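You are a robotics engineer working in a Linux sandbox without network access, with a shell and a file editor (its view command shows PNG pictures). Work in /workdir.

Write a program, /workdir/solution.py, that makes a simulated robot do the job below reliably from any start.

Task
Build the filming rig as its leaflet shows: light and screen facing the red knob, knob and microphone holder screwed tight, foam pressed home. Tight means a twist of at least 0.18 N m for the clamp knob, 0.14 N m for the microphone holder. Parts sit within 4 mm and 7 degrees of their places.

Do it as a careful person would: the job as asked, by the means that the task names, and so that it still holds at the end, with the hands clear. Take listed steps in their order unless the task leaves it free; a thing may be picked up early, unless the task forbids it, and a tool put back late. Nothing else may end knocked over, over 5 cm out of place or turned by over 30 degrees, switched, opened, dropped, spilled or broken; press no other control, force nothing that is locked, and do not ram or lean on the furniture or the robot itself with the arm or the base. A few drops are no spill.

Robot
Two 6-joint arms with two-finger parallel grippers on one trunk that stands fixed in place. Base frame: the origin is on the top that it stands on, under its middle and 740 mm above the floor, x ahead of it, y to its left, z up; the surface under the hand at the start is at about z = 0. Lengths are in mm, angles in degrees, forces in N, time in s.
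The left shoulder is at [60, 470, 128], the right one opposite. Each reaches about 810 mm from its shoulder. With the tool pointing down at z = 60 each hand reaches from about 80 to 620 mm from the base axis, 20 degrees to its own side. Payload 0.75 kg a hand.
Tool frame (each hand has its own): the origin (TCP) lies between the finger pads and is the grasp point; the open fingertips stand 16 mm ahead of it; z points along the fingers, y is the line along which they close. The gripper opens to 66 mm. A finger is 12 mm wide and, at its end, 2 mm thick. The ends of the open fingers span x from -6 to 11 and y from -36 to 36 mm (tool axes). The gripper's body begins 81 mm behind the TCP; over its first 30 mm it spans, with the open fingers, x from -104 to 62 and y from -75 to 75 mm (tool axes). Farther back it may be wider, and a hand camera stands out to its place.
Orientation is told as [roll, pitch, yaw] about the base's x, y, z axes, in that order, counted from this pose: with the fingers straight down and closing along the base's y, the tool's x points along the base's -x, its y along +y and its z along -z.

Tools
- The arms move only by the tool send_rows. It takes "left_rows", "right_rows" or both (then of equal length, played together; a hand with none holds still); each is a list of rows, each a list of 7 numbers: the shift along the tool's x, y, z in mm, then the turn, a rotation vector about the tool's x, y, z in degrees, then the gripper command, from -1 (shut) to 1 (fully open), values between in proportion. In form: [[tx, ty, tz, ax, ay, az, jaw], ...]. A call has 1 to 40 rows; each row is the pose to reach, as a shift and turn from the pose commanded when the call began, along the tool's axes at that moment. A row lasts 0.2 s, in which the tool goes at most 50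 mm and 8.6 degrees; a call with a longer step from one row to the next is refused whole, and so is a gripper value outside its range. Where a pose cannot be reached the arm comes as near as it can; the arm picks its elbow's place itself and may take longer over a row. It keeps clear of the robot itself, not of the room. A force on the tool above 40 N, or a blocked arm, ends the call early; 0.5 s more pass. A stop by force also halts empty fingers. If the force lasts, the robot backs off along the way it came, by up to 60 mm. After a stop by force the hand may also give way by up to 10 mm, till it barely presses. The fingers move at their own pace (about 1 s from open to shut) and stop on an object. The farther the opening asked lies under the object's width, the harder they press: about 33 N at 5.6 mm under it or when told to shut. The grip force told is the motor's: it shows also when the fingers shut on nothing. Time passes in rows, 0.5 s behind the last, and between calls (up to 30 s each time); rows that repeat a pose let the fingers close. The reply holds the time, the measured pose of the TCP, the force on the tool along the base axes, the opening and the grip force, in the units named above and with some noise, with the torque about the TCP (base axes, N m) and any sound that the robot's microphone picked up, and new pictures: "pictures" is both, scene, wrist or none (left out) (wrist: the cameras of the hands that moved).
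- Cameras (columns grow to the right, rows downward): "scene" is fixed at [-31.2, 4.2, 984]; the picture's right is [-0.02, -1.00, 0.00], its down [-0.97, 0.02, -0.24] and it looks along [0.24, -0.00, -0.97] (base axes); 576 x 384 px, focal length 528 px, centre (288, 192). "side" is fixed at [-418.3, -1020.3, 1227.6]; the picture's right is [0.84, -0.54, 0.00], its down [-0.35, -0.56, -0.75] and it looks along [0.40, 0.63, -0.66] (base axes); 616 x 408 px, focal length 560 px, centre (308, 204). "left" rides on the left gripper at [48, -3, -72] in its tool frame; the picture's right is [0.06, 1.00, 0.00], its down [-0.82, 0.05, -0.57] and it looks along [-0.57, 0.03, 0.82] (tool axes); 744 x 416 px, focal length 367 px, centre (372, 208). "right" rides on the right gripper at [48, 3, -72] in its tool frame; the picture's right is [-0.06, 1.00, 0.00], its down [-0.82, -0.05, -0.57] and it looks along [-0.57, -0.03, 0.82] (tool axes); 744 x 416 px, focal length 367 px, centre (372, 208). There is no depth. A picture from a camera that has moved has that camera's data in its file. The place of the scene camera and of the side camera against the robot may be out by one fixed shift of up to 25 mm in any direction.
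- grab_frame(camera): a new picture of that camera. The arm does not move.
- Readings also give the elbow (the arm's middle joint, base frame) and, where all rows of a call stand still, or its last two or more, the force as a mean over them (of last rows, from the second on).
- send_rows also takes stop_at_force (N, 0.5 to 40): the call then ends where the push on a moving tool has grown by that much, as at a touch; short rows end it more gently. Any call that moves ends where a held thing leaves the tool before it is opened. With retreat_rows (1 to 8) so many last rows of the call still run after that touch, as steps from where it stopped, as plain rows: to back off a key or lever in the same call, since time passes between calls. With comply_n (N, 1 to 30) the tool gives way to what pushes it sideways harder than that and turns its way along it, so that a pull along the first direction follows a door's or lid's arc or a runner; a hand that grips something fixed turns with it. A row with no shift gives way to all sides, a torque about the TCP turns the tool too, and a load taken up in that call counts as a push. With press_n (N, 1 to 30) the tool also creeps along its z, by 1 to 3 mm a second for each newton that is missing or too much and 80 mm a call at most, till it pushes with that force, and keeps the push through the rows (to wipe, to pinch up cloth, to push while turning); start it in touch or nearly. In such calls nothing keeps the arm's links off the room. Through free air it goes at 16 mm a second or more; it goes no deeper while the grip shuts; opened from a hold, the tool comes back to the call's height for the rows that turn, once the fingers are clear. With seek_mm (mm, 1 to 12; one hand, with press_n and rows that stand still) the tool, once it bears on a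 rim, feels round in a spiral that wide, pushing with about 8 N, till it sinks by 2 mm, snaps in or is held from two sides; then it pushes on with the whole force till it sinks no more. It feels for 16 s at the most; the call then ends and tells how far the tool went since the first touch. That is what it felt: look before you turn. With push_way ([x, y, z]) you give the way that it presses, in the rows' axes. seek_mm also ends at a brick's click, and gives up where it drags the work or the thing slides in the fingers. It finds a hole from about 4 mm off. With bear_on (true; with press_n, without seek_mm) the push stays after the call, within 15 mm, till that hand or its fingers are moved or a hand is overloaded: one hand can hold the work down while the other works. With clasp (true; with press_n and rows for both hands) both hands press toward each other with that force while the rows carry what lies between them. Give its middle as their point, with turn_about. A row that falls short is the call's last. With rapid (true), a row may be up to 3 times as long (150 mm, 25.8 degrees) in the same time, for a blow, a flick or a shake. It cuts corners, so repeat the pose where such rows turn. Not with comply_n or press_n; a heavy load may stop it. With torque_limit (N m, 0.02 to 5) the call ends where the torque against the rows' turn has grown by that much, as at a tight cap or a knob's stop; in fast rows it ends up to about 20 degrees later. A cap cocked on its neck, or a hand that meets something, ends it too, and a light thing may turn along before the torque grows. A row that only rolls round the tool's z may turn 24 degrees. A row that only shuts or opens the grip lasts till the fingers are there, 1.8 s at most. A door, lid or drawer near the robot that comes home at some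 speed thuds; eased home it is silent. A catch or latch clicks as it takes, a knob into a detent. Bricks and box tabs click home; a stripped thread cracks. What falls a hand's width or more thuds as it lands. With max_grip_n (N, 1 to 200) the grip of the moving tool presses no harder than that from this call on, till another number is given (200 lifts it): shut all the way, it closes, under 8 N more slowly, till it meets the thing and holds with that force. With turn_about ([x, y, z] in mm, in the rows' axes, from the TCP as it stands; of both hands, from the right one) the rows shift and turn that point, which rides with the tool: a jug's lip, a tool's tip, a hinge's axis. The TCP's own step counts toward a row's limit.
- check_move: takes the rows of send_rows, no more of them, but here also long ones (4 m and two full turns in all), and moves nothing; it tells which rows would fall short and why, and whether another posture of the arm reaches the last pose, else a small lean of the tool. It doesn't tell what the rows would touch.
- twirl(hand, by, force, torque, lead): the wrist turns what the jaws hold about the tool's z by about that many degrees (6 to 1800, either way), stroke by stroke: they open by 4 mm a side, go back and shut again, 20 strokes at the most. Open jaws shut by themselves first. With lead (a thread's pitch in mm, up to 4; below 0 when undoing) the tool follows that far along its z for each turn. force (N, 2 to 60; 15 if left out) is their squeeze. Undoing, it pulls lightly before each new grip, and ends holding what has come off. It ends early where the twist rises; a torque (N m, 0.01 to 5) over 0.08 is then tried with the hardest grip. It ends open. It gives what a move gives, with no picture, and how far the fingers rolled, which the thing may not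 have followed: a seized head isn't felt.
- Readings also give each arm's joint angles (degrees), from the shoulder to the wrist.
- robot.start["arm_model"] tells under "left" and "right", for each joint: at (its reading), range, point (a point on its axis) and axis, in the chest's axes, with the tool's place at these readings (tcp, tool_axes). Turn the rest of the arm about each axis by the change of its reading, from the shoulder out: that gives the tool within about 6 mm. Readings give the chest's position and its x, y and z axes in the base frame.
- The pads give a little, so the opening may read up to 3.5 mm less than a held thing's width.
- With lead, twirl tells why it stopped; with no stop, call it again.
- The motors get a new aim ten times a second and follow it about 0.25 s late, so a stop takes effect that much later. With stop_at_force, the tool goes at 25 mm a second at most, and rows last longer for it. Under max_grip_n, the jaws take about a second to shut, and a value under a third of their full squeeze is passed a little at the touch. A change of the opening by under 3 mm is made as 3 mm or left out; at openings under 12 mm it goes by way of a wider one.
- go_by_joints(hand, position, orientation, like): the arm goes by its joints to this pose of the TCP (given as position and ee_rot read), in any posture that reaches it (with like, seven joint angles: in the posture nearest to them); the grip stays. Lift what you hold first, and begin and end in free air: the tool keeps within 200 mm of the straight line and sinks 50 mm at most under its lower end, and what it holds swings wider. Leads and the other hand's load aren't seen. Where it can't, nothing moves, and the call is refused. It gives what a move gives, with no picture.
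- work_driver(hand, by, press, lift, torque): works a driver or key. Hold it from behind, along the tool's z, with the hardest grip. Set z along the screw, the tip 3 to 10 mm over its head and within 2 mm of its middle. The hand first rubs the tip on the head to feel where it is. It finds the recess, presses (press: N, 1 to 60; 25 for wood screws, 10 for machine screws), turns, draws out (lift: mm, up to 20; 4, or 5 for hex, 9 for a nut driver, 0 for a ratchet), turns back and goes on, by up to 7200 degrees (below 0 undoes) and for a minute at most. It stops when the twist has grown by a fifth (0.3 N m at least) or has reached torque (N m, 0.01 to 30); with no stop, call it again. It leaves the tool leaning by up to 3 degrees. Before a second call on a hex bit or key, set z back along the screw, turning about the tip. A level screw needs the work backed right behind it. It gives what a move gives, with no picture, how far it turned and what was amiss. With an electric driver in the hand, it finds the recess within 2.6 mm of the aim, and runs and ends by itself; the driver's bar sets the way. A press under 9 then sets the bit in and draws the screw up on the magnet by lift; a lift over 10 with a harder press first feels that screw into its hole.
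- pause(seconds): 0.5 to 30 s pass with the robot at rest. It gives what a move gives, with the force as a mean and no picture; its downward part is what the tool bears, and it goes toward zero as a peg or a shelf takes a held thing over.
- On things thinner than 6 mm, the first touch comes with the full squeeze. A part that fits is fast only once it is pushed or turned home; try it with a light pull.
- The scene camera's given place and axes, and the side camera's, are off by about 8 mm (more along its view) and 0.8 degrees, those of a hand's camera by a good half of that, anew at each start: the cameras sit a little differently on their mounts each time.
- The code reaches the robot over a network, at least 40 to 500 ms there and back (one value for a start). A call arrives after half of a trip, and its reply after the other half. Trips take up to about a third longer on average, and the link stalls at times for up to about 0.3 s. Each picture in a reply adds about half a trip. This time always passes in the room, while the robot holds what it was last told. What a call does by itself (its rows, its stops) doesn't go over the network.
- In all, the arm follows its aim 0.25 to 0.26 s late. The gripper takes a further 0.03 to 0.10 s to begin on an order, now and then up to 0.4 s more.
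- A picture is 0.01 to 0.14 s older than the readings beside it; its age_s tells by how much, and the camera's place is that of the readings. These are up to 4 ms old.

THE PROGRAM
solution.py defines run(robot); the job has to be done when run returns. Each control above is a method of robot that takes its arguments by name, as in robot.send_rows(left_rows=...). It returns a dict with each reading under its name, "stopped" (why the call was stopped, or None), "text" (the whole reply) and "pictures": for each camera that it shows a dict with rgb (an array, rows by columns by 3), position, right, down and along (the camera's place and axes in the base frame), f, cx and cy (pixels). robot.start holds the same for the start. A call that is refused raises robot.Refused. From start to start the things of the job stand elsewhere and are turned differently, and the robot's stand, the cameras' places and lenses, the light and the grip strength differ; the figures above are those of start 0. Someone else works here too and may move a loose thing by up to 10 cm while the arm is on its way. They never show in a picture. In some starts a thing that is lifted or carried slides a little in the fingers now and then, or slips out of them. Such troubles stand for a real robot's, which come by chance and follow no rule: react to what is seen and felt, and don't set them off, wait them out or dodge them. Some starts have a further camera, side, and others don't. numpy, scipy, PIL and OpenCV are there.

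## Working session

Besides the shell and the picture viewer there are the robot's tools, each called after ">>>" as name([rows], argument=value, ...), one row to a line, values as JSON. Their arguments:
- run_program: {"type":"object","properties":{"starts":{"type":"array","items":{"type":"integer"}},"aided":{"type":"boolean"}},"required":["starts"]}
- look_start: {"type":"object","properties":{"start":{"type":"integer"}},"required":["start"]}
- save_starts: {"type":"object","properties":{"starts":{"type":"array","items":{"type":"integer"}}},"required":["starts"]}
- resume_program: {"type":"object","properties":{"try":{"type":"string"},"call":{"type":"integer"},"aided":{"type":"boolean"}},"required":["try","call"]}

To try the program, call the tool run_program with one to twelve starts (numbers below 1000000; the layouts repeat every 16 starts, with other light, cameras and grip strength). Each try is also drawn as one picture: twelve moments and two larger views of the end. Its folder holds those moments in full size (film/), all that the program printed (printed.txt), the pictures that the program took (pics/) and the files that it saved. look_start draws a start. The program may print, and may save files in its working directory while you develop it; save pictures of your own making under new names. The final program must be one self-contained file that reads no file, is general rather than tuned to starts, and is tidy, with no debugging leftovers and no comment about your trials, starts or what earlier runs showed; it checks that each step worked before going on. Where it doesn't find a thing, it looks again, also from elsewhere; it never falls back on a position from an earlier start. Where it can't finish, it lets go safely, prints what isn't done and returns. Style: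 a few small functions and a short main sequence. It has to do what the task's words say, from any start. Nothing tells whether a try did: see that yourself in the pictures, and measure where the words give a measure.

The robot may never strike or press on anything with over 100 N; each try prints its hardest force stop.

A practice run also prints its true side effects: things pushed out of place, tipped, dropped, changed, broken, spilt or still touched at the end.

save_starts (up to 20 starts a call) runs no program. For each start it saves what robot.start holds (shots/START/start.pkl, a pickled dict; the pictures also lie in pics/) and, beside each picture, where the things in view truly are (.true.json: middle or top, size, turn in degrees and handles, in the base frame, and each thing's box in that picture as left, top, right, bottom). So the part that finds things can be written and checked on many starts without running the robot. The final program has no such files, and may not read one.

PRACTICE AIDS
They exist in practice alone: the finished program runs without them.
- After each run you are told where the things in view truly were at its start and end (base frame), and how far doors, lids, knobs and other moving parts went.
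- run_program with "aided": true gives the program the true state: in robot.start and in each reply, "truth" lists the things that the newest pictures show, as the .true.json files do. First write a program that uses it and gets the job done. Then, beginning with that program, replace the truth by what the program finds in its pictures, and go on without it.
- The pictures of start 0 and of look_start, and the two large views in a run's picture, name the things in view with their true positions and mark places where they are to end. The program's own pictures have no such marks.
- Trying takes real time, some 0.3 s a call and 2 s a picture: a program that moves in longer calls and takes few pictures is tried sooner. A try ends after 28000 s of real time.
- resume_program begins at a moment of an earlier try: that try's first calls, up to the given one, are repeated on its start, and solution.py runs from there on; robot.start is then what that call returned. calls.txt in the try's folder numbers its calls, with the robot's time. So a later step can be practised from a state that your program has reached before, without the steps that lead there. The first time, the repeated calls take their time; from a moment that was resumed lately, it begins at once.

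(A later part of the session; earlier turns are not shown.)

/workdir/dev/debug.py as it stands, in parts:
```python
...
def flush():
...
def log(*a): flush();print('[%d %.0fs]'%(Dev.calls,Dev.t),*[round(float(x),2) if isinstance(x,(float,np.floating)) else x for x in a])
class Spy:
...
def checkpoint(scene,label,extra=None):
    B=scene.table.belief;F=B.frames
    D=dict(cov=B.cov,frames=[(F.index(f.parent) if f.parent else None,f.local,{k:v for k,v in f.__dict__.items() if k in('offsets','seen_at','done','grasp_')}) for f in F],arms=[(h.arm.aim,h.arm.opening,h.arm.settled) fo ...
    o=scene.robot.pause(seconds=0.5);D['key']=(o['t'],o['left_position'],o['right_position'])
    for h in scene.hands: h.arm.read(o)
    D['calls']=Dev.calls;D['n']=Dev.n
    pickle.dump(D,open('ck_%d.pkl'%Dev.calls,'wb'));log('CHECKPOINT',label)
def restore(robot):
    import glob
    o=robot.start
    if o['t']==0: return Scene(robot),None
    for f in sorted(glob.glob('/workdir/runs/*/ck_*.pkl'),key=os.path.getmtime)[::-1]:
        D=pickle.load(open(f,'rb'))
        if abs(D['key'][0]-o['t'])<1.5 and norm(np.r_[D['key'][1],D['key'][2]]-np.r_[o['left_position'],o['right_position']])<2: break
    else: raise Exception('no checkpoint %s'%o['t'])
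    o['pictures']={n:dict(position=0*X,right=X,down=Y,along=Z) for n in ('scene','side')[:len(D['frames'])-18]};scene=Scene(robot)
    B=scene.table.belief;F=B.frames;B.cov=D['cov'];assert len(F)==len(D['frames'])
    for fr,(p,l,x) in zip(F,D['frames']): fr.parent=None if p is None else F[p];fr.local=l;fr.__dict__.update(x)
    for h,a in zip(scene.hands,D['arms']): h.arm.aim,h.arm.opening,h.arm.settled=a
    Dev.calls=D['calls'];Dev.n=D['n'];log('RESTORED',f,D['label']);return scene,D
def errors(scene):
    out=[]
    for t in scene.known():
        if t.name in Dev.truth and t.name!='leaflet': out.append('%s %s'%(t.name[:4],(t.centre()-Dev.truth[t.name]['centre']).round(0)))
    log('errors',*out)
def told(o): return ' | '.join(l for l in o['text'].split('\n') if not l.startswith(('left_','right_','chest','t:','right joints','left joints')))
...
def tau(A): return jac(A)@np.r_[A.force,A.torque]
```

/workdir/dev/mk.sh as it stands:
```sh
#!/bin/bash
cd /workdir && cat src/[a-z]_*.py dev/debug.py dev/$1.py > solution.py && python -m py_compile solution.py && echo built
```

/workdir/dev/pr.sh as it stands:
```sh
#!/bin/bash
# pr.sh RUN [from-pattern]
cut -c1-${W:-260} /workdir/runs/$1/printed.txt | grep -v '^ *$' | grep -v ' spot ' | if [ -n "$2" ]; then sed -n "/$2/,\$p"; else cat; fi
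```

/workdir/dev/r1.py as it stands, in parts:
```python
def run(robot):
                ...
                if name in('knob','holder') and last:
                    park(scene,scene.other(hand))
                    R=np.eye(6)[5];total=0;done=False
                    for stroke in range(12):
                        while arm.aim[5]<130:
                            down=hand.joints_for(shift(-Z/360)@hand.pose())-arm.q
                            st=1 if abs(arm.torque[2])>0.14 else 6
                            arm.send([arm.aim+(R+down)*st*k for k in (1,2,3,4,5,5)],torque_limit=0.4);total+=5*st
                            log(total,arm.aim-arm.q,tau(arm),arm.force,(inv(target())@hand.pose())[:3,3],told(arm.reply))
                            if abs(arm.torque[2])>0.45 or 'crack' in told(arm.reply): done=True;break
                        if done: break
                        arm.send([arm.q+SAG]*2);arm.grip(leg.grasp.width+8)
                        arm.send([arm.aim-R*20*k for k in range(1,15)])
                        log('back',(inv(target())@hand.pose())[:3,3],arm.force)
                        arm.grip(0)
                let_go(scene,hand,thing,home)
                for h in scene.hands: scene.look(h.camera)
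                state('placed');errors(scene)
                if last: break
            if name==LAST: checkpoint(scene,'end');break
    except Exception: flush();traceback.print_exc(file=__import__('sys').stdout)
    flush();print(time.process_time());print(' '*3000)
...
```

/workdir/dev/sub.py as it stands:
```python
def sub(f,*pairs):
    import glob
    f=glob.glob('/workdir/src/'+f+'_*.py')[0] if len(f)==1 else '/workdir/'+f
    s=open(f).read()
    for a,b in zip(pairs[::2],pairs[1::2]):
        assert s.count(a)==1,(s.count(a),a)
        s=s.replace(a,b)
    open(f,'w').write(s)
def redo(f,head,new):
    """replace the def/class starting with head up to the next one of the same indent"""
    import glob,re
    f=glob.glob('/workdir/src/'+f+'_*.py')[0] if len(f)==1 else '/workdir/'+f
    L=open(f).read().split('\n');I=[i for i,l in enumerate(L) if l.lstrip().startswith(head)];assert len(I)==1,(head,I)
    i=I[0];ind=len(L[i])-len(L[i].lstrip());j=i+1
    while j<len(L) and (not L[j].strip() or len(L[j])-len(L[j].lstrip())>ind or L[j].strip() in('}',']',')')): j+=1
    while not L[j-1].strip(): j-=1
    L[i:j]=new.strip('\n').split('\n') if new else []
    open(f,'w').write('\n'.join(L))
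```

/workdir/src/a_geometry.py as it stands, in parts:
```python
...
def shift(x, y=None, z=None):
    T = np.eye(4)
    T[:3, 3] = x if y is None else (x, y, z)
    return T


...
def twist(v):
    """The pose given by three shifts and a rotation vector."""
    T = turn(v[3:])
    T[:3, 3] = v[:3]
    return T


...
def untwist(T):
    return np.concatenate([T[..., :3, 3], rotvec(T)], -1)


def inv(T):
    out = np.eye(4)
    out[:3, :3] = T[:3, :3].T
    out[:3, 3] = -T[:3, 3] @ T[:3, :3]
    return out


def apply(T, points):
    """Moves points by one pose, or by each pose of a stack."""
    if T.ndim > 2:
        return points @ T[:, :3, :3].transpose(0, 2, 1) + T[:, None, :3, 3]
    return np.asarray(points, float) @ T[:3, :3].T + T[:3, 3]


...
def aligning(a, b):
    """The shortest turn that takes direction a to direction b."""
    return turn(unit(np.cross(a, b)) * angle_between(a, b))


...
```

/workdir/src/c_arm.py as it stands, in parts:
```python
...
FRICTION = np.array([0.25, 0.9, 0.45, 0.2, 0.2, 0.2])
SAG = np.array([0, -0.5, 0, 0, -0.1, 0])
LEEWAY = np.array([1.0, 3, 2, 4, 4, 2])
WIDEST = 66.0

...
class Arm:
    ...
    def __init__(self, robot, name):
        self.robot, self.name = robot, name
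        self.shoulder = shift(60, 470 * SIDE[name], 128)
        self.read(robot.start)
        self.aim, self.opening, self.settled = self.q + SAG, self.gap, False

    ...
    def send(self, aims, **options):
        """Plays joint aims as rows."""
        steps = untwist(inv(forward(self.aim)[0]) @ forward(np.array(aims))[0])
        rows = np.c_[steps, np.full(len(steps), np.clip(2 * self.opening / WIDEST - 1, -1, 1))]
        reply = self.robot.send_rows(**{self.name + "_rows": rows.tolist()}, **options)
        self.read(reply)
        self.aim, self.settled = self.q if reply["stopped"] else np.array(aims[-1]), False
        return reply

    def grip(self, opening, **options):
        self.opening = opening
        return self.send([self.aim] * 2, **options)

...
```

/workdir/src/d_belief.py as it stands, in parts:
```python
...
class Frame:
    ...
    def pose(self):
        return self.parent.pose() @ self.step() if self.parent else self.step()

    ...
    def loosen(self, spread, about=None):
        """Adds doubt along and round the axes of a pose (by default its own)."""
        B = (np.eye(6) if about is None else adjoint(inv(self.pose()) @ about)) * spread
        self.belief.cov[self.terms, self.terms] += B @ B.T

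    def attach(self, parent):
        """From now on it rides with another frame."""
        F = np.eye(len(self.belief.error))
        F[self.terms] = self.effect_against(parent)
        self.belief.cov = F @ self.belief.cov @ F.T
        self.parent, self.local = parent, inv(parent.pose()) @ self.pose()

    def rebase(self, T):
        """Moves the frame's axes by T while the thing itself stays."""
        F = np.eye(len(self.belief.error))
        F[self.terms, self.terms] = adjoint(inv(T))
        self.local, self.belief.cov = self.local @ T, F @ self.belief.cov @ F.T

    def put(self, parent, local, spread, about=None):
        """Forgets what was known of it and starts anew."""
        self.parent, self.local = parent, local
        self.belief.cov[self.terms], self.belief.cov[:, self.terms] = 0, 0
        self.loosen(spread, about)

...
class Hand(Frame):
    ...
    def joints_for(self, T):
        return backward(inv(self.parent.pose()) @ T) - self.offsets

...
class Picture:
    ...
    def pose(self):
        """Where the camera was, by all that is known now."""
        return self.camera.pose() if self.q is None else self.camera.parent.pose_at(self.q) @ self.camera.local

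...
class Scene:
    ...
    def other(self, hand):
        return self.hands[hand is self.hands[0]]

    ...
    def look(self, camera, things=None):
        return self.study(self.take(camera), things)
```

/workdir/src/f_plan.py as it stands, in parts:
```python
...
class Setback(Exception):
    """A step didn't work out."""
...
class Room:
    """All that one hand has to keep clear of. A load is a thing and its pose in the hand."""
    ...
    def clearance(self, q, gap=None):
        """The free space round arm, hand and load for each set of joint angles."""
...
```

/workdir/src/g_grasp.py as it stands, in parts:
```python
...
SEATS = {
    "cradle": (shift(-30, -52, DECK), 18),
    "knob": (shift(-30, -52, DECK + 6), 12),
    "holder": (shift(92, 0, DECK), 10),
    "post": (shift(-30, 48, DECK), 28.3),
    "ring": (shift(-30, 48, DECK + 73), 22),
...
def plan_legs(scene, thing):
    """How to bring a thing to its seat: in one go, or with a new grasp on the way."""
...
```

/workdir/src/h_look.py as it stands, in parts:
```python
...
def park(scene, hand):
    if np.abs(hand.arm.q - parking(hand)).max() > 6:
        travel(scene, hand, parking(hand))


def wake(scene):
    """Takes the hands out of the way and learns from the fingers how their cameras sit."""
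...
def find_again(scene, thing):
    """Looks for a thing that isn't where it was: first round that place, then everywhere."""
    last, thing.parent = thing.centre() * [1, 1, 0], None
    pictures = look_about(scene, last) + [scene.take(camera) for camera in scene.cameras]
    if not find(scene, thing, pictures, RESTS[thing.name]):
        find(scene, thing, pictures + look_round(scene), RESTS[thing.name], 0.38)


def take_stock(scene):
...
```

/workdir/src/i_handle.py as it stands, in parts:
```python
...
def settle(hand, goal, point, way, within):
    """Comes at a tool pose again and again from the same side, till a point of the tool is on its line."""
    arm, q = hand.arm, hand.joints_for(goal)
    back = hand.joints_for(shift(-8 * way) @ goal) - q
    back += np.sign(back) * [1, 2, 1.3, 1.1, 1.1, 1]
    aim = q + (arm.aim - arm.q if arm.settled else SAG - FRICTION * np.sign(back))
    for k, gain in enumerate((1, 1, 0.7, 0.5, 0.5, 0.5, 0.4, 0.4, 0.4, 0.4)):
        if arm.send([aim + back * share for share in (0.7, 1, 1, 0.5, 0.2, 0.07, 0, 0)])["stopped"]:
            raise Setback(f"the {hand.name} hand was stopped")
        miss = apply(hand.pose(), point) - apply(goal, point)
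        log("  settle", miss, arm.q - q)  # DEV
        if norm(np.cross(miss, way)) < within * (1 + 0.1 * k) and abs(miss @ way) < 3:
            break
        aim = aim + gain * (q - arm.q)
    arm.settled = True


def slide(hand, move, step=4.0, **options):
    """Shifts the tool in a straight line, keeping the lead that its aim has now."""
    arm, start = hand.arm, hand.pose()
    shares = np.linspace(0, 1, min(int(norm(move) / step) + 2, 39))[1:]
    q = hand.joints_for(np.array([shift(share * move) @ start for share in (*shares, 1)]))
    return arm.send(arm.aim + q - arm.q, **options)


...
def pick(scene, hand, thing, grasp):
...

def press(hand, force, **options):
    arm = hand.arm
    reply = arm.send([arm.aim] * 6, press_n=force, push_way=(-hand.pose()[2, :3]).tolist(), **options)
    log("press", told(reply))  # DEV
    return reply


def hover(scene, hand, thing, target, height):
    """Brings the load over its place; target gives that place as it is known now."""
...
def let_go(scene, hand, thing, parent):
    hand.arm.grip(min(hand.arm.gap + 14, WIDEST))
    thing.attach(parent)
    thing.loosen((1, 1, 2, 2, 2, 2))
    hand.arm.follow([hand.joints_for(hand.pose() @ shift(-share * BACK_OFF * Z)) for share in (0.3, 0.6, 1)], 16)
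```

```bash
cd /workdir && W=250 dev/pr.sh 016_start0 'hover' > /tmp/o.txt; wc -l /tmp/o.txt; head -n -22 /tmp/o.txt | awk 'NR<8 || NR%3==0 || /back|STOP|sound/' | head -50; tail -22 /tmp/o.txt
```

```text
134 /tmp/o.txt
[105 241s] hover [-0.31 -0.   20.23 -0.03  0.26  0.03]
[106 243s] down [-0.18  0.2  17.42  0.01  0.34  0.02] [1.6 2.6 3.9] 25.7 
[107 244s] down [-0.34  0.57 12.91 -0.03  0.26 -0.02] [1.3 2.  2.9] 25.7 
[108 246s] down [-0.35  0.3   9.17  0.05  0.38  0.03] [1.8 2.6 3.3] 25.7 
[109 247s] down [-0.31 -0.18  5.84 -0.05  0.19  0.06] [ 2.2  4.9 11. ] 25.7 
  pic 40 left knob 0.94/50 base 0.96/142 crad 0.93/146 boar 0.94/81 post 0.95/95 phon 0.93/14 micr 0.83/121
[110 247s] seen [-0.47 -0.21  5.9  -0.04  0.26  0.07] [ 2.2  4.9 11. ] 25.7 
[113 255s] 60 [ 0.01  0.22  1.16 -0.15 -1.16  0.46] [ 0.45 -2.53 -1.53 -0.19  0.14 -0.09] [-0.1  1.3  5.5] [ 0.16 -1.09 30.03] 
[116 260s] 150 [ 0.    0.19  1.2  -0.15 -0.87  0.65] [ 0.17 -0.91  0.1   0.1   0.67 -0.02] [-1.2 -1.7  2.6] [-0.96 -0.65 29.75] 
[120 268s] back [-1.46 -0.05 31.49] [0.2 0.5 0. ]
[122 271s] 210 [ 0.07 -0.81  0.89  0.2  -1.32  0.4 ] [-0.85 -2.91 -1.66 -0.41 -0.   -0.05] [ 1.6 -0.7  5.7] [-0.32  0.78 31.39] 
[125 276s] 300 [ 0.09 -0.76  0.86 -0.02 -1.73  0.2 ] [ 0.14 -0.13  0.33  0.32  0.53 -0.03] [-0.7 -0.9  1. ] [ 0.82 -0.41 31.38] 
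[128 282s] 390 [ 0.   -0.78  0.89 -0.18 -1.44  0.38] [-0.26 -2.01 -1.6   0.01 -0.07 -0.  ] [1.8 2.3 4.5] [-0.82 -1.07 31.1 ] 
[133 291s] back [-0.83 -0.63 33.08] [-2.  -4.2 -1. ]
[137 298s] 540 [ 0.1  -0.53  0.47 -0.05 -0.93  0.5 ] [-0.68  0.9   3.17 -0.33  2.06 -0.04] [ -4.2 -10.9  -0.6] [-0.56 -0.15 32.76] 
[140 303s] 630 [ 0.09 -0.53  0.49 -0.01 -0.95  0.3 ] [-0.14  0.59  2.45 -0.06  1.88 -0.08] [-3.6 -7.7  0.4] [-0.55 -0.14 32.58] 
[143 308s] 720 [ 0.09 -0.5   0.48 -0.03 -0.94  0.2 ] [-0.5   0.42  1.77 -0.13  1.32  0.01] [-2.1 -6.   0.2] [-0.67 -0.23 32.55] 
[146 314s] back [-0.82 -0.3  34.67] [-4.  -7.5 -1.8]
[149 319s] 780 [ 0.06 -0.49  0.45 -0.02 -0.77  0.59] [-0.48  0.07  0.64 -0.13  0.27 -0.05] [-0.6 -3.3 -0.4] [-0.35  0.17 34.75] 
[152 324s] 870 [ 0.08 -0.5   0.47 -0.18 -0.89  0.6 ] [-0.58  0.8   3.32 -0.02  2.33 -0.03] [ -4.7 -11.4  -0.1] [-0.24 -0.36 34.56] 
[155 330s] 960 [ 0.07 -0.55  0.53 -0.21 -0.82  0.6 ] [-0.36  0.64  0.95 -0.12  0.53 -0.06] [-0.4 -2.5 -0.8] [-0.72 -0.27 34.14] 
[160 340s] back [-1.24  0.53 38.28] [-0.8 -2.6  1.4]
[164 346s] 1110 [ 0.1  -0.5   0.85 -0.03 -1.5   0.6 ] [-0.14  0.55  2.76 -0.1   2.01 -0.07] [-4.6 -9.5  0.1] [ 0.11  0.24 38.11] 
[167 352s] 1200 [ 0.05 -0.47  0.86 -0.27 -1.48  0.32] [0.12 0.65 2.11 0.26 1.55 0.02] [-3.6 -6.2 -0.1] [-0.62 -0.81 38.17] 
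[170 357s] 1290 [ 0.05 -0.45  0.81 -0.21 -1.11  0.47] [ 0.09 -1.07 -0.71  0.24  0.2  -0.02] [0.5 1.2 2.8] [-1.47 -0.12 37.84] 
[173 363s] back [-3.57  0.92 43.06] [1.6 2.  1. ]
[176 368s] 1350 [ 0.29 -0.47  0.93  0.41 -1.6   0.62] [-0.86 -3.17 -0.7  -0.45  0.96 -0.11] [-0.5 -4.9  6.8] [ 1.05  3.04 42.69] 
[179 373s] 1440 [ 0.01 -0.33  0.65  0.03 -1.84  0.14] [-0.2  -0.33  1.8  -0.02  1.99 -0.04] [-3.1 -6.9  2.5] [ 1.07 -1.26 42.28] 
[182 378s] 1530 [-0.13 -0.4   0.8  -0.28 -1.09  0.53] [ 0.45  1.11  3.35  0.11  2.29 -0.04] [-6.1 -9.9 -0.8] [-2.87 -1.81 42.1 ] 
[187 388s] back [-5.12  0.65 45.52] [-2.  -2.5  0.1]
[191 395s] 1680 [ 0.   -0.63  1.03 -0.11 -0.76  0.1 ] [ 0.24 -0.08 -0.03  0.15 -0.01  0.01] [-0.5  0.1  0.1] [-6.27  1.35 45.69] 
[194 400s] 1770 [ 0.01 -0.61  0.88 -0.11 -0.67  0.2 ] [-0.24 -0.75 -1.29  0.01 -0.64 -0.01] [2.3 3.3 1.3] [-5.94  1.23 44.8 ] 
[197 405s] 1860 [ 0.06 -0.6   0.67 -0.17 -0.36  0.3 ] [ 0.2  -0.62 -1.12  0.14 -0.7  -0.02] [1.2 3.  0.7] [-5.88  1.51 43.57] 
[200 412s] back [-6.45  1.62 47.8 ] [-4.6 -8.5 -0.3]
[203 416s] 1920 [-0.05 -0.48  0.88  0.06 -0.96  0.3 ] [-0.21 -0.4   0.25 -0.01  0.52  0.04] [-0.5 -1.7  1.3] [-7.01  1.8  48.08] 
[206 422s] 2010 [-0.05 -0.47  0.92 -0.02 -0.99  0.08] [-0.39  0.05  0.98 -0.1   0.87  0.02] [-1.2 -3.8  0.5] [-7.18  1.6  48.08] 
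[209 427s] 2100 [-0.   -0.46  0.9  -0.11 -0.68  0.39] [-0.28 -1.01 -0.86 -0.08 -0.14 -0.  ] [1.2 1.1 2.1] [-8.05  2.16 47.85] 
[213 435s] back [-9.2   2.61 52.33] [-3.5 -6.9 -1.7]
[215 438s] 2160 [-0.01 -0.47  0.85 -0.12 -0.74  0.29] [-0.18 -1.   -0.83 -0.03 -0.12 -0.  ] [1.  1.1 2.1] [-9.47  2.41 52.34] 
[218 443s] 2250 [-0.01 -0.5   1.06  0.   -1.08  0.22] [ 0.06  0.5   1.85 -0.    1.36 -0.  ] [-3.3 -6.  -0.3] [-9.08  2.61 52.88] 
[221 449s] 2340 [-0.03 -0.47  0.88 -0.11 -0.95  0.28] [-0.07 -0.93 -0.87  0.02 -0.16  0.01] [1.  1.6 2. ] [-9.03  1.97 51.97] 
[224 454s] 2430 [ 0.03 -0.46  0.94 -0.12 -0.66  0.21] [-0.42 -1.4  -1.94 -0.1  -0.88 -0.  ] [3.2 4.3 2.5] [-9.94  3.01 52.14] 
[227 460s] back [-11.41   2.89  56.59] [-0.9 -0.1  1.1]
[230 465s] 2490 [-0.03 -0.47  0.85 -0.03 -0.72  0.18] [-0.25 -0.43 -0.45 -0.03 -0.09 -0.01] [1.  0.8 1. ] [-11.61   3.41  56.6 ] 
[233 470s] 2580 [-0.01 -0.48  0.87 -0.11 -0.73  0.09] [-0.23 -0.47 -0.3  -0.09 -0.02 -0.03] [ 0.5 -0.1  0.9] [-11.73   3.39  56.44] 
[236 476s] 2670 [ 0.02 -0.48  0.79 -0.2  -0.5   0.3 ] [ 0.54 -1.62 -2.14  0.25 -0.92 -0.  ] [1.8 5.6 3. ] [-12.13   3.55  55.72] 
[240 484s] back [-12.26   3.67  60.33] [-5.6 -9.6 -1.6]
[242 487s] 2730 [ 0.03 -0.5   0.91 -0.1  -0.9   0.19] [-0.02  0.81  2.05  0.02  1.42 -0.01] [-3.2 -6.2 -0.9] [-12.35   3.67  60.43] 
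[245 492s] 2820 [ 0.03 -0.49  1.05 -0.08 -0.93  0.28] [ 0.17 -1.27 -0.96  0.1  -0.08 -0.  ] [0.4 1.4 2.7] [-12.82   3.96  61.03] 
[247 496s] 2880 [ 0.03 -0.48  1.07 -0.17 -0.86  0.3 ] [ 0.4  -0.92 -0.44  0.1   0.22 -0.01] [-0.6  0.4  2.2] [-13.24   3.84  61.02] 
[248 498s] 2910 [ 0.   -0.48  1.07 -0.19 -0.88  0.29] [ 0.23 -0.44  0.01 -0.02  0.25 -0.05] [-0.8 -0.8  1. ] [-13.33   3.56  61.01] 
[249 499s] 2940 [ 0.01 -0.45  0.99 -0.19 -0.7   0.49] [ 0.15 -1.33 -1.21  0.   -0.29 -0.02] [0.9 2.2 2.7] [-13.54   3.75  60.7 ] 
[250 501s] 2970 [ 0.02 -0.45  1.02 -0.09 -0.78  0.37] [ 0.14 -0.26  0.25  0.02  0.44 -0.01] [-0.9 -1.2  0.9] [-13.22   4.05  60.81] 
[253 508s] back [-14.18   4.48  64.95] [ -6.5 -11.3  -3. ]
[255 511s] 3000 [-0.   -0.52  0.91  0.   -0.93  0.24] [ 0.37  0.94  2.61 -0.02  1.78 -0.03] [-5.  -8.1 -1.3] [-14.21   4.51  65.3 ] 
[256 513s] 3030 [-0.01 -0.51  0.92 -0.02 -0.92  0.41] [-0.05  1.25  3.17 -0.17  2.04 -0.04] [ -5.2 -10.2  -2. ] [-14.31   4.44  65.31] 
[257 515s] 3060 [-0.01 -0.51  0.94 -0.01 -0.93  0.34] [-0.06  0.79  2.41 -0.12  1.69  0.02] [-4.1 -7.9 -1. ] [-14.31   4.51  65.32] 
[258 517s] 3090 [-0.   -0.51  0.95 -0.01 -0.95  0.42] [-0.18  1.23  3.07 -0.19  2.03 -0.04] [-4.7 -9.8 -1.8] [-14.31   4.52  65.31] 
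[259 518s] 3120 [ 0.   -0.5   0.96 -0.09 -0.96  0.2 ] [-0.57  1.33  3.04 -0.35  1.92 -0.05] [-3.9 -9.9 -2.1] [-14.41   4.33  65.31] 
[260 520s] 3150 [ 0.01 -0.5   0.96 -0.09 -0.98  0.43] [ 0.1   0.42  1.7  -0.04  1.34 -0.03] [-3.1 -5.6 -0.2] [-14.32   4.41  65.31] 
[261 522s] 3180 [ 0.01 -0.49  0.97 -0.09 -1.    0.31] [ 0.    0.58  1.88 -0.12  1.41 -0.05] [-3.1 -6.1 -0.5] [-14.33   4.33  65.31] 
[262 524s] 3210 [ 0.01 -0.49  0.98 -0.16 -1.02  0.42] [0.49 0.81 2.51 0.06 1.81 0.01] [-5.1 -7.7 -0.9] [-14.4    4.11  65.29] 
[263 525s] 3240 [ 0.01 -0.49  0.99 -0.18 -1.03  0.42] [-0.19  0.84  2.6  -0.22  1.92 -0.03] [-4.  -8.5 -0.8] [-14.41   4.1   65.29] 
[264 527s] 3270 [-0.   -0.48  1.   -0.11 -1.06  0.4 ] [ 0.41  1.52  3.35  0.02  2.2  -0.03] [-5.8 -9.5 -2.1] [-14.3    4.13  65.28] 
[267 534s] back [-15.93   4.5   68.66] [-1.6 -1.6  1. ]
  pic 41 left base 0.97/107 crad 0.96/59 knob 0.67/39 boar 0.88/163 post 0.92/46 ring 0.97/354 phon 0.95/45 hold 0.73/23 micr 0.85/29
  pic 42 right base 0.88/247 crad 0.67/337 knob 0.31/103 boar 0.90/103 ring 0.89/17 phon 0.76/18 micr 0.73/161
[272 540s] placed [-16.23   3.6   44.21   1.53   2.18  93.43] [-1.3 -3.2 -4.8] 14.0 
[272 540s] errors base [-4.  1.  0.] crad [-5.  1.  0.] knob [-1. 16. 42.] boar [-5.  2.  0.] post [-4.  2. -1.] ring [-4.  2. -1.] phon [-5.  2.  0.] hold [-4.  2.  0.] micr [-5.  2. -1.] foam [-4. -0. -0.]
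[273 542s] CHECKPOINT end
5.567785281
```

```bash
cd /workdir && python - <<'E'
import sys;sys.path.insert(0,'dev')
from sub import *
sub('c','self.aim, self.opening, self.settled = self.q + SAG, self.gap, False','self.aim, self.opening, self.settled = self.q + SAG, self.gap, (0 * self.q, 0 * self.q)',
'self.aim, self.settled = self.q if reply["stopped"] else np.array(aims[-1]), False','self.aim = self.q if reply["stopped"] else np.array(aims[-1])')
sub('i','''    aim = q + (arm.aim - arm.q if arm.settled else SAG - FRICTION * np.sign(back))
''','''    near, lead = arm.settled
    aim = q + (lead if np.abs(q - near)[:5].max() < 10 else SAG - FRICTION * np.sign(back))
''','''    arm.settled = True
''','''    arm.settled = q, arm.aim - arm.q
''')
sub('dev/debug.py','h.arm.aim,h.arm.opening,h.arm.settled=a','h.arm.aim,h.arm.opening=a[:2]')
sub('dev/r1.py','''arm.send([arm.q+SAG]*2);arm.grip(leg.grasp.width+8)
''','''arm.grip(leg.grasp.width+18)
''','''                        log('back',''','''                        P=hand.pose();settle(hand,shift(apply(target(),Z*(leg.grasp.pose[2,3]+1.5)))@aligning(P[:3,2],-Z)@shift(-P[:3,3])@P,0*Z,-Z,0.8)
                        log('back',''',"log(total,arm.aim-arm.q,tau(arm),","log(total,(arm.aim-arm.q)[5],tau(arm)[5],")
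E
rm runs/016*/ck*; dev/mk.sh r1
```

```text
built
```

>>> resume_program(try="014_start0", call=78, aided=true)

```text
start 0: the program ran to its end; ended at 475 s after 152 calls; force stops 0; side effects: none; picture: runs/017_start0/film.png
truly, at the start (base frame, mm): filming rig base middle [272.0, -69.0, 22.0], turned 179.0 degrees; square post middle [181.0, 113.0, 60.0], turned -56.0 degrees; ring light middle [261.0, 227.0, 104.0], turned -56.0 degrees; phone cradle middle [43.0, -121.0, 17.0], turned -34.0 degrees; phone middle [208.0, 191.0, 47.0], turned -56.0 degrees; microphone middle [277.0, 94.0, 45.0], turned -21.0 degrees; clamp knob middle [281.0, -249.0, 13.0], turned 106.0 degrees; microphone holder middle [147.0, -244.0, 14.0], turned -112.0 degrees; foam cover middle [369.0, -291.0, 21.0], turned -9.0 degrees; leaflet middle [525.0, -94.0, 133.0], turned -89.0 degrees; parts board middle [208.0, 191.0, 20.0], turned -56.0 degrees
truly, at the end (base frame, mm): filming rig base middle [272.0, -69.0, 22.0], turned 179.0 degrees; square post middle [181.0, 113.0, 60.0], turned -56.0 degrees; ring light middle [261.0, 227.0, 104.0], turned -56.0 degrees; phone cradle middle [303.0, -40.0, 33.0], turned 179.0 degrees; phone middle [208.0, 191.0, 47.0], turned -56.0 degrees; microphone middle [277.0, 94.0, 45.0], turned -21.0 degrees; clamp knob middle [303.0, -17.0, 35.0], turned -106.0 degrees; microphone holder middle [147.0, -244.0, 14.0], turned -112.0 degrees; foam cover middle [369.0, -291.0, 21.0], turned -9.0 degrees; leaflet middle [525.0, -94.0, 133.0], turned -89.0 degrees; parts board middle [208.0, 191.0, 20.0], turned -56.0 degrees; label feeder middle [160.0, 808.0, 38.0], turned -90.0 degrees
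```

```bash
cd /workdir && W=250 dev/pr.sh 017_start0 'hover' > /tmp/o.txt; wc -l /tmp/o.txt; head -n -32 /tmp/o.txt | awk 'NR<8 || NR%8==0 || /back|STOP|sound|settle/' | head -50; tail -32 /tmp/o.txt
```

```text
113 /tmp/o.txt
[103 237s] hover [ 0.17  0.43 17.78  0.26  0.05  0.06]
[104 240s] down [ 0.9  -0.15 11.88  0.03 -0.4   0.08] [-4.  -7.  -0.6] 25.6 
[105 241s] down [ 0.21 -0.    9.79  0.09 -0.38  0.12] [-0.6  0.3  2.6] 25.6 
[106 242s] down [ 0.05 -0.39  5.88  0.15 -0.36  0.21] [1.7 2.4 4.7] 25.6 
[107 244s] down [ 0.05 -0.4   5.79  0.14 -0.36  0.21] [ 1.6  3.6 13. ] 25.6 
  pic 40 left knob 0.93/50 base 0.93/137 crad 0.93/146 boar 0.91/91 post 0.92/95 micr 0.87/119
[108 244s] seen [-0.27 -0.38  5.53  0.16  0.32  0.21] [ 1.6  3.6 13. ] 25.6 
[110 250s] 30 0.54 -0.04 [ 0.8  2.5 10.7] [ 0.3  -0.82 30.65] 
[118 266s]   settle [0.77 0.39 1.21] [ 0.11  0.14 -0.5  -0.45  0.45  0.45]
[119 268s]   settle [ 0.18 -0.08 -1.09] [ 0.03  0.15 -0.05 -0.14  0.01 -0.01]
[119 268s] back [ 0.08  0.18 24.91] [1.6 1.2 3.2]
[128 284s] 420 0.33 -0.07 [3.6 4.8 8. ] [-0.13 -0.12 23.22] 
[132 293s]   settle [ 0.12 -0.27  0.5 ] [-0.08 -0.11  0.1   0.15 -0.05 -0.09]
[132 293s] back [ 0.27  0.12 26.5 ] [1.9 1.2 3. ]
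[138 304s] 600 0.48 -0.03 [4.2 4.5 7.2] [-0.43 -0.22 25.01] 
[145 318s]   settle [-0.21 -0.28  0.62] [ 0.06 -0.11  0.08 -0.15  0.03  0.11]
[145 318s] back [ 0.28 -0.2  26.62] [1.1 1.8 3. ]
[148 323s] 780 0.3 -0.05 [1.7 2.  3.1] [-0.72 -0.85 24.86] 
[156 338s] 1020 0.41 -0.1 [0.5 0.2 7.8] [ 0.34 -0.31 24.  ] 
[159 345s]   settle [-0.09 -0.08 -1.59] [-0.01  0.08  0.18  0.03 -0.26  0.07]
[159 345s] back [ 0.08 -0.09 24.41] [0.8 1.7 3.5]
[166 357s] 1200 0.22 -0.07 [ 0.8 -0.1  1.7] [-0.28 -0.25 22.87] 
[172 370s]   settle [0.6  0.5  0.79] [-0.02  0.05 -0.25 -0.03  0.13 -0.09]
[172 370s] back [-0.51  0.6  26.79] [1.3 2.6 3.5]
[176 376s] 1380 0.33 -0.06 [-1.6 -4.   4. ] [ 0.1  -0.16 25.93] 
[185 394s]   settle [-0.48 -0.12 -1.28] [ 0.02  0.1   0.08  0.05 -0.06 -0.16]
[185 394s] back [ 0.13 -0.48 24.72] [-1.7 -2.   2. ]
[194 410s] 1800 0.28 -0.03 [ 1.5 -0.4  4.2] [ 0.03  0.19 23.41] 
[196 414s] 1860 0.47 -0.04 [ 1.3 -1.7  4.1] [ 0.38 -0.3  23.24] 
[199 421s]   settle [-0.12 -0.41 -0.27] [-0.03 -0.11  0.25  0.05 -0.2   0.1 ]
[199 421s] back [ 0.42 -0.11 25.73] [ 0.6 -0.6  2.8]
[201 424s] 1890 0.26 -0.08 [0.7 2.3 1.1] [-0.43 -1.3  24.79] 
[202 426s] 1920 0.26 -0.07 [2.2 3.7 0.9] [-0.97 -1.13 24.44] 
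[203 428s] 1950 0.27 -0.01 [2.4 3.  1.9] [-1.22 -0.62 24.32] 
[204 429s] 1980 0.37 -0.07 [4.2 5.5 6. ] [-1.01 -0.01 24.43] 
[205 431s] 2010 0.3 -0.0 [1.9 3.1 4.7] [-0.73  0.4  24.33] 
[206 433s] 2040 0.18 -0.02 [5.1 6.2 9.8] [-0.45  0.58 24.19] 
[207 435s] 2070 0.18 -0.04 [ 1.8 -1.3  5.6] [ 0.06  0.57 24.12] 
[208 436s] 2100 0.37 -0.08 [-2.  -3.4  0.6] [ 0.28  0.1  23.94] 
[209 438s] 2130 0.47 -0.06 [-0.9 -2.2  1.8] [ 0.51 -0.28 23.85] 
[212 445s]   settle [0.11 0.47 0.96] [ 0.02  0.02 -0.23 -0.03  0.19  0.08]
[212 445s] back [-0.47  0.11 26.96] [1.5 1.9 3.4]
[214 448s] 2160 0.29 -0.08 [-2.2 -5.   3.9] [-0.27 -0.2  25.77] 
[215 450s] 2190 0.77 -0.12 [ 0.4 -1.8  1.8] [-0.4  -0.48 25.69] 
[216 453s] 2220 1.9 -0.44 [-0.2 -6.8  4.9] [ 1.55  0.45 25.5 ] 
[217 454s] 2225 1.51 -0.32 [ -4.2 -11.1   5.5] [ 2.65  0.44 25.87] 
[218 456s] 2230 1.59 -0.38 [ 0.  -2.1 14.2] [ 3.45  0.26 25.51] 
[219 458s] 2235 2.02 -0.45 [ 1.1 -2.5 13.3] [ 4.42  0.15 25.32] 
[220 460s] 2240 0.99 -0.26 [-1.4 -6.5  5.9] [ 3.93 -0.15 25.22] 
[221 462s] 2245 1.91 -0.37 [ 1.4 -0.1 10.6] [ 3.16 -0.17 25.33] 
[222 464s] 2250 1.18 -0.24 [ -6.4 -13.4   3. ] [ 3.19 -0.66 25.25] 
[223 466s] 2255 1.6 -0.33 [-0.1 -5.   9.1] [ 3.52 -1.21 24.87] 
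[224 468s] 2260 1.58 -0.43 [-4.2 -9.6  8.9] [ 3.53 -1.82 24.67] 
[225 470s] 2265 1.9 -0.46 [ -6.1 -11.4   6.5] [ 4.21 -2.38 24.58] 
  pic 41 left base 0.95/105 crad 0.96/67 knob 0.97/23 boar 0.86/165 post 0.92/46 ring 0.99/351 phon 0.96/45 hold 0.82/24 micr 0.92/29
  pic 42 right base 0.96/149 crad 0.96/161 knob 0.94/111 boar 1.00/47
[229 473s] placed [ -0.09  -0.52  -0.08  -0.84  -0.34 -26.73] [-0.2 -1.  -5. ] 38.7 
[229 473s] errors base [-4.  2.  0.] crad [-4.  2.  0.] knob [-5.  1. -0.] boar [-5.  2.  0.] post [-4.  2. -1.] ring [-4.  2. -1.] phon [-5.  2.  0.] hold [-4.  2.  0.] micr [-4.  2. -1.] foam [-4. -1.  0.]
[230 475s] CHECKPOINT end
6.586643054
```

```bash
cd /workdir && python - <<'E'
import sys;sys.path.insert(0,'dev')
from sub import *
redo('i','def press(','''
def roll(hand, angle, step, sink=0.0, **options):
    """Turns the last joint, while the tool sinks by so much."""
    arm = hand.arm
    change = hand.joints_for(shift(-sink * Z) @ hand.pose()) - arm.q + angle * ROLL
    shares = np.linspace(0, 1, min(int(abs(angle) / step) + 2, 40))[1:]
    return arm.send([arm.aim + share * change for share in (*shares, 1)], **options)


def free_roll(scene, hand):
    """The range of the last joint, round its present angle, in which the hand meets nothing."""
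    q, angles = hand.arm.q, np.arange(-160, 161, 5)
    blocked = angles[Room(scene, hand).clearance(q + np.outer(angles - q[5], ROLL), hand.arm.gap + 20) < 2]
    return max(blocked[blocked < q[5]] + 15, default=-160), min(blocked[blocked > q[5]] - 15, default=160)


def screw(scene, hand, thing, target, torque):
    """Turns the held thing down its thread, stroke by stroke, till it takes more than that twist."""
    arm, grip_height, turned = hand.arm, inv(thing.local)[2, 3] + 1.5, 0
    thing.attach(scene.things["base"])
    low, high = -150, 130
    for _ in range(int(3600 / (high - low)) + 2):
        start = arm.q[5]
        stopped = start < high and roll(hand, high - start, 7, (high - start) / 360, torque_limit=torque + 0.04)["stopped"]
        turned += arm.q[5] - start
        log("stroke", turned, arm.aim[5] - arm.q[5], tau(arm)[5], arm.force, (inv(target()) @ hand.pose())[:3, 3])  # DEV
        if stopped:
            for _ in range(6):
                roll(hand, 1, 1)
                log("  nip", arm.q[5], arm.aim[5] - arm.q[5], tau(arm)[5], told(arm.reply))  # DEV
            return
        arm.grip(arm.gap + 20)
        roll(hand, low - arm.q[5], 20)
        T = hand.pose()
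        settle(hand, shift(apply(target(), grip_height * Z)) @ aligning(T[:3, 2], -Z) @ shift(-T[:3, 3]) @ T, 0 * Z, -Z, 0.8)
        arm.grip(0)
    raise Setback(f"the {thing.name} doesn't get tight")
''')
sub('c','WIDEST = 66.0','ROLL = np.eye(6)[5]\nWIDEST = 66.0')
E
cat > dev/r1.py <<'E'
def run(robot):
    robot=Spy(robot)
    try:
        scene,D=restore(robot)
        if not D:
            wake(scene);take_stock(scene);errors(scene)
        base=scene.things['base']
        for name,(seat,depth) in SEATS.items():
            thing=scene.things[name]
            if thing.parent is base: continue
            checkpoint(scene,name)
            for _ in range(3):
                legs=plan_legs(scene,thing);leg=legs[0];last=len(legs)==1
                hand=leg.hand;log(hand.name,untwist(leg.grasp.pose),len(legs));arm=hand.arm
                thing.rebase(inv(thing.pose())@leg.start);home=base if last else scene.table;end=inv(home.pose())@leg.end
                try: pick(scene,hand,thing,leg.grasp)
                except Setback as e: log(e);find_again(scene,thing);continue
                target=lambda:home.pose()@end
                state=lambda s:log(s,untwist(inv(target())@thing.pose()),arm.force,arm.gap,arm.aim-arm.q,tau(arm),told(arm.reply))
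                d=depth if last else 0
                hover(scene,hand,thing,target,d)
                F=7 if name in('cradle','knob','holder') or not last else 15
                for k in range(int(d+24)//4):
                    slide(hand,-Z*4,2);state('down')
                    if k==0: f0=arm.force[2]-3
                    if arm.force[2]-f0>F: break
                thing.loosen((1, 0.2, 1, 0.5, 3, 0.5), hand.pose())
                scene.look(scene.other(hand).camera);state('seen')
                if name in('knob','holder') and last:
                    park(scene,scene.other(hand))
                    screw(scene,hand,thing,target,0.18 if name=='knob' else 0.14);thing.put(base,end,(.3,.3,2,.5,.5,0))
                let_go(scene,hand,thing,home)
                for h in scene.hands: scene.look(h.camera)
                state('placed');errors(scene)
                if last: break
            if name==LAST: checkpoint(scene,'end');break
    except Exception: flush();traceback.print_exc(file=__import__('sys').stdout)
    flush();print(time.process_time());print(' '*3000)
LAST='ring'
E
dev/mk.sh r1; tail -1 runs/017_start0/calls.txt
```

```text
built
230 474.7 s pause
```

>>> resume_program(try="017_start0", call=230, aided=true)

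```text
start 0: the program ran to its end; ended at 842 s after 188 calls; force stops 0; side effects: none; picture: runs/018_start0/film.png
truly, at the start (base frame, mm): filming rig base middle [272.0, -69.0, 22.0], turned 179.0 degrees; square post middle [181.0, 113.0, 60.0], turned -56.0 degrees; ring light middle [261.0, 227.0, 104.0], turned -56.0 degrees; phone cradle middle [43.0, -121.0, 17.0], turned -34.0 degrees; phone middle [208.0, 191.0, 47.0], turned -56.0 degrees; microphone middle [277.0, 94.0, 45.0], turned -21.0 degrees; clamp knob middle [281.0, -249.0, 13.0], turned 106.0 degrees; microphone holder middle [147.0, -244.0, 14.0], turned -112.0 degrees; foam cover middle [369.0, -291.0, 21.0], turned -9.0 degrees; leaflet middle [525.0, -94.0, 133.0], turned -89.0 degrees; parts board middle [208.0, 191.0, 20.0], turned -56.0 degrees
truly, at the end (base frame, mm): filming rig base middle [272.0, -69.0, 22.0], turned 179.0 degrees; square post middle [301.0, -117.0, 64.0], turned -91.0 degrees; ring light middle [302.0, -118.0, 175.0], turned 179.0 degrees; phone cradle middle [302.0, -40.0, 33.0], turned 179.0 degrees; phone middle [207.0, 190.0, 47.0], turned -56.0 degrees; microphone middle [277.0, 94.0, 45.0], turned -21.0 degrees; clamp knob middle [302.0, -17.0, 35.0], turned -105.0 degrees; microphone holder middle [180.0, -68.0, 48.0], turned -60.0 degrees; foam cover middle [369.0, -291.0, 21.0], turned -9.0 degrees; leaflet middle [525.0, -94.0, 133.0], turned -89.0 degrees; parts board middle [207.0, 190.0, 20.0], turned -56.0 degrees
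```

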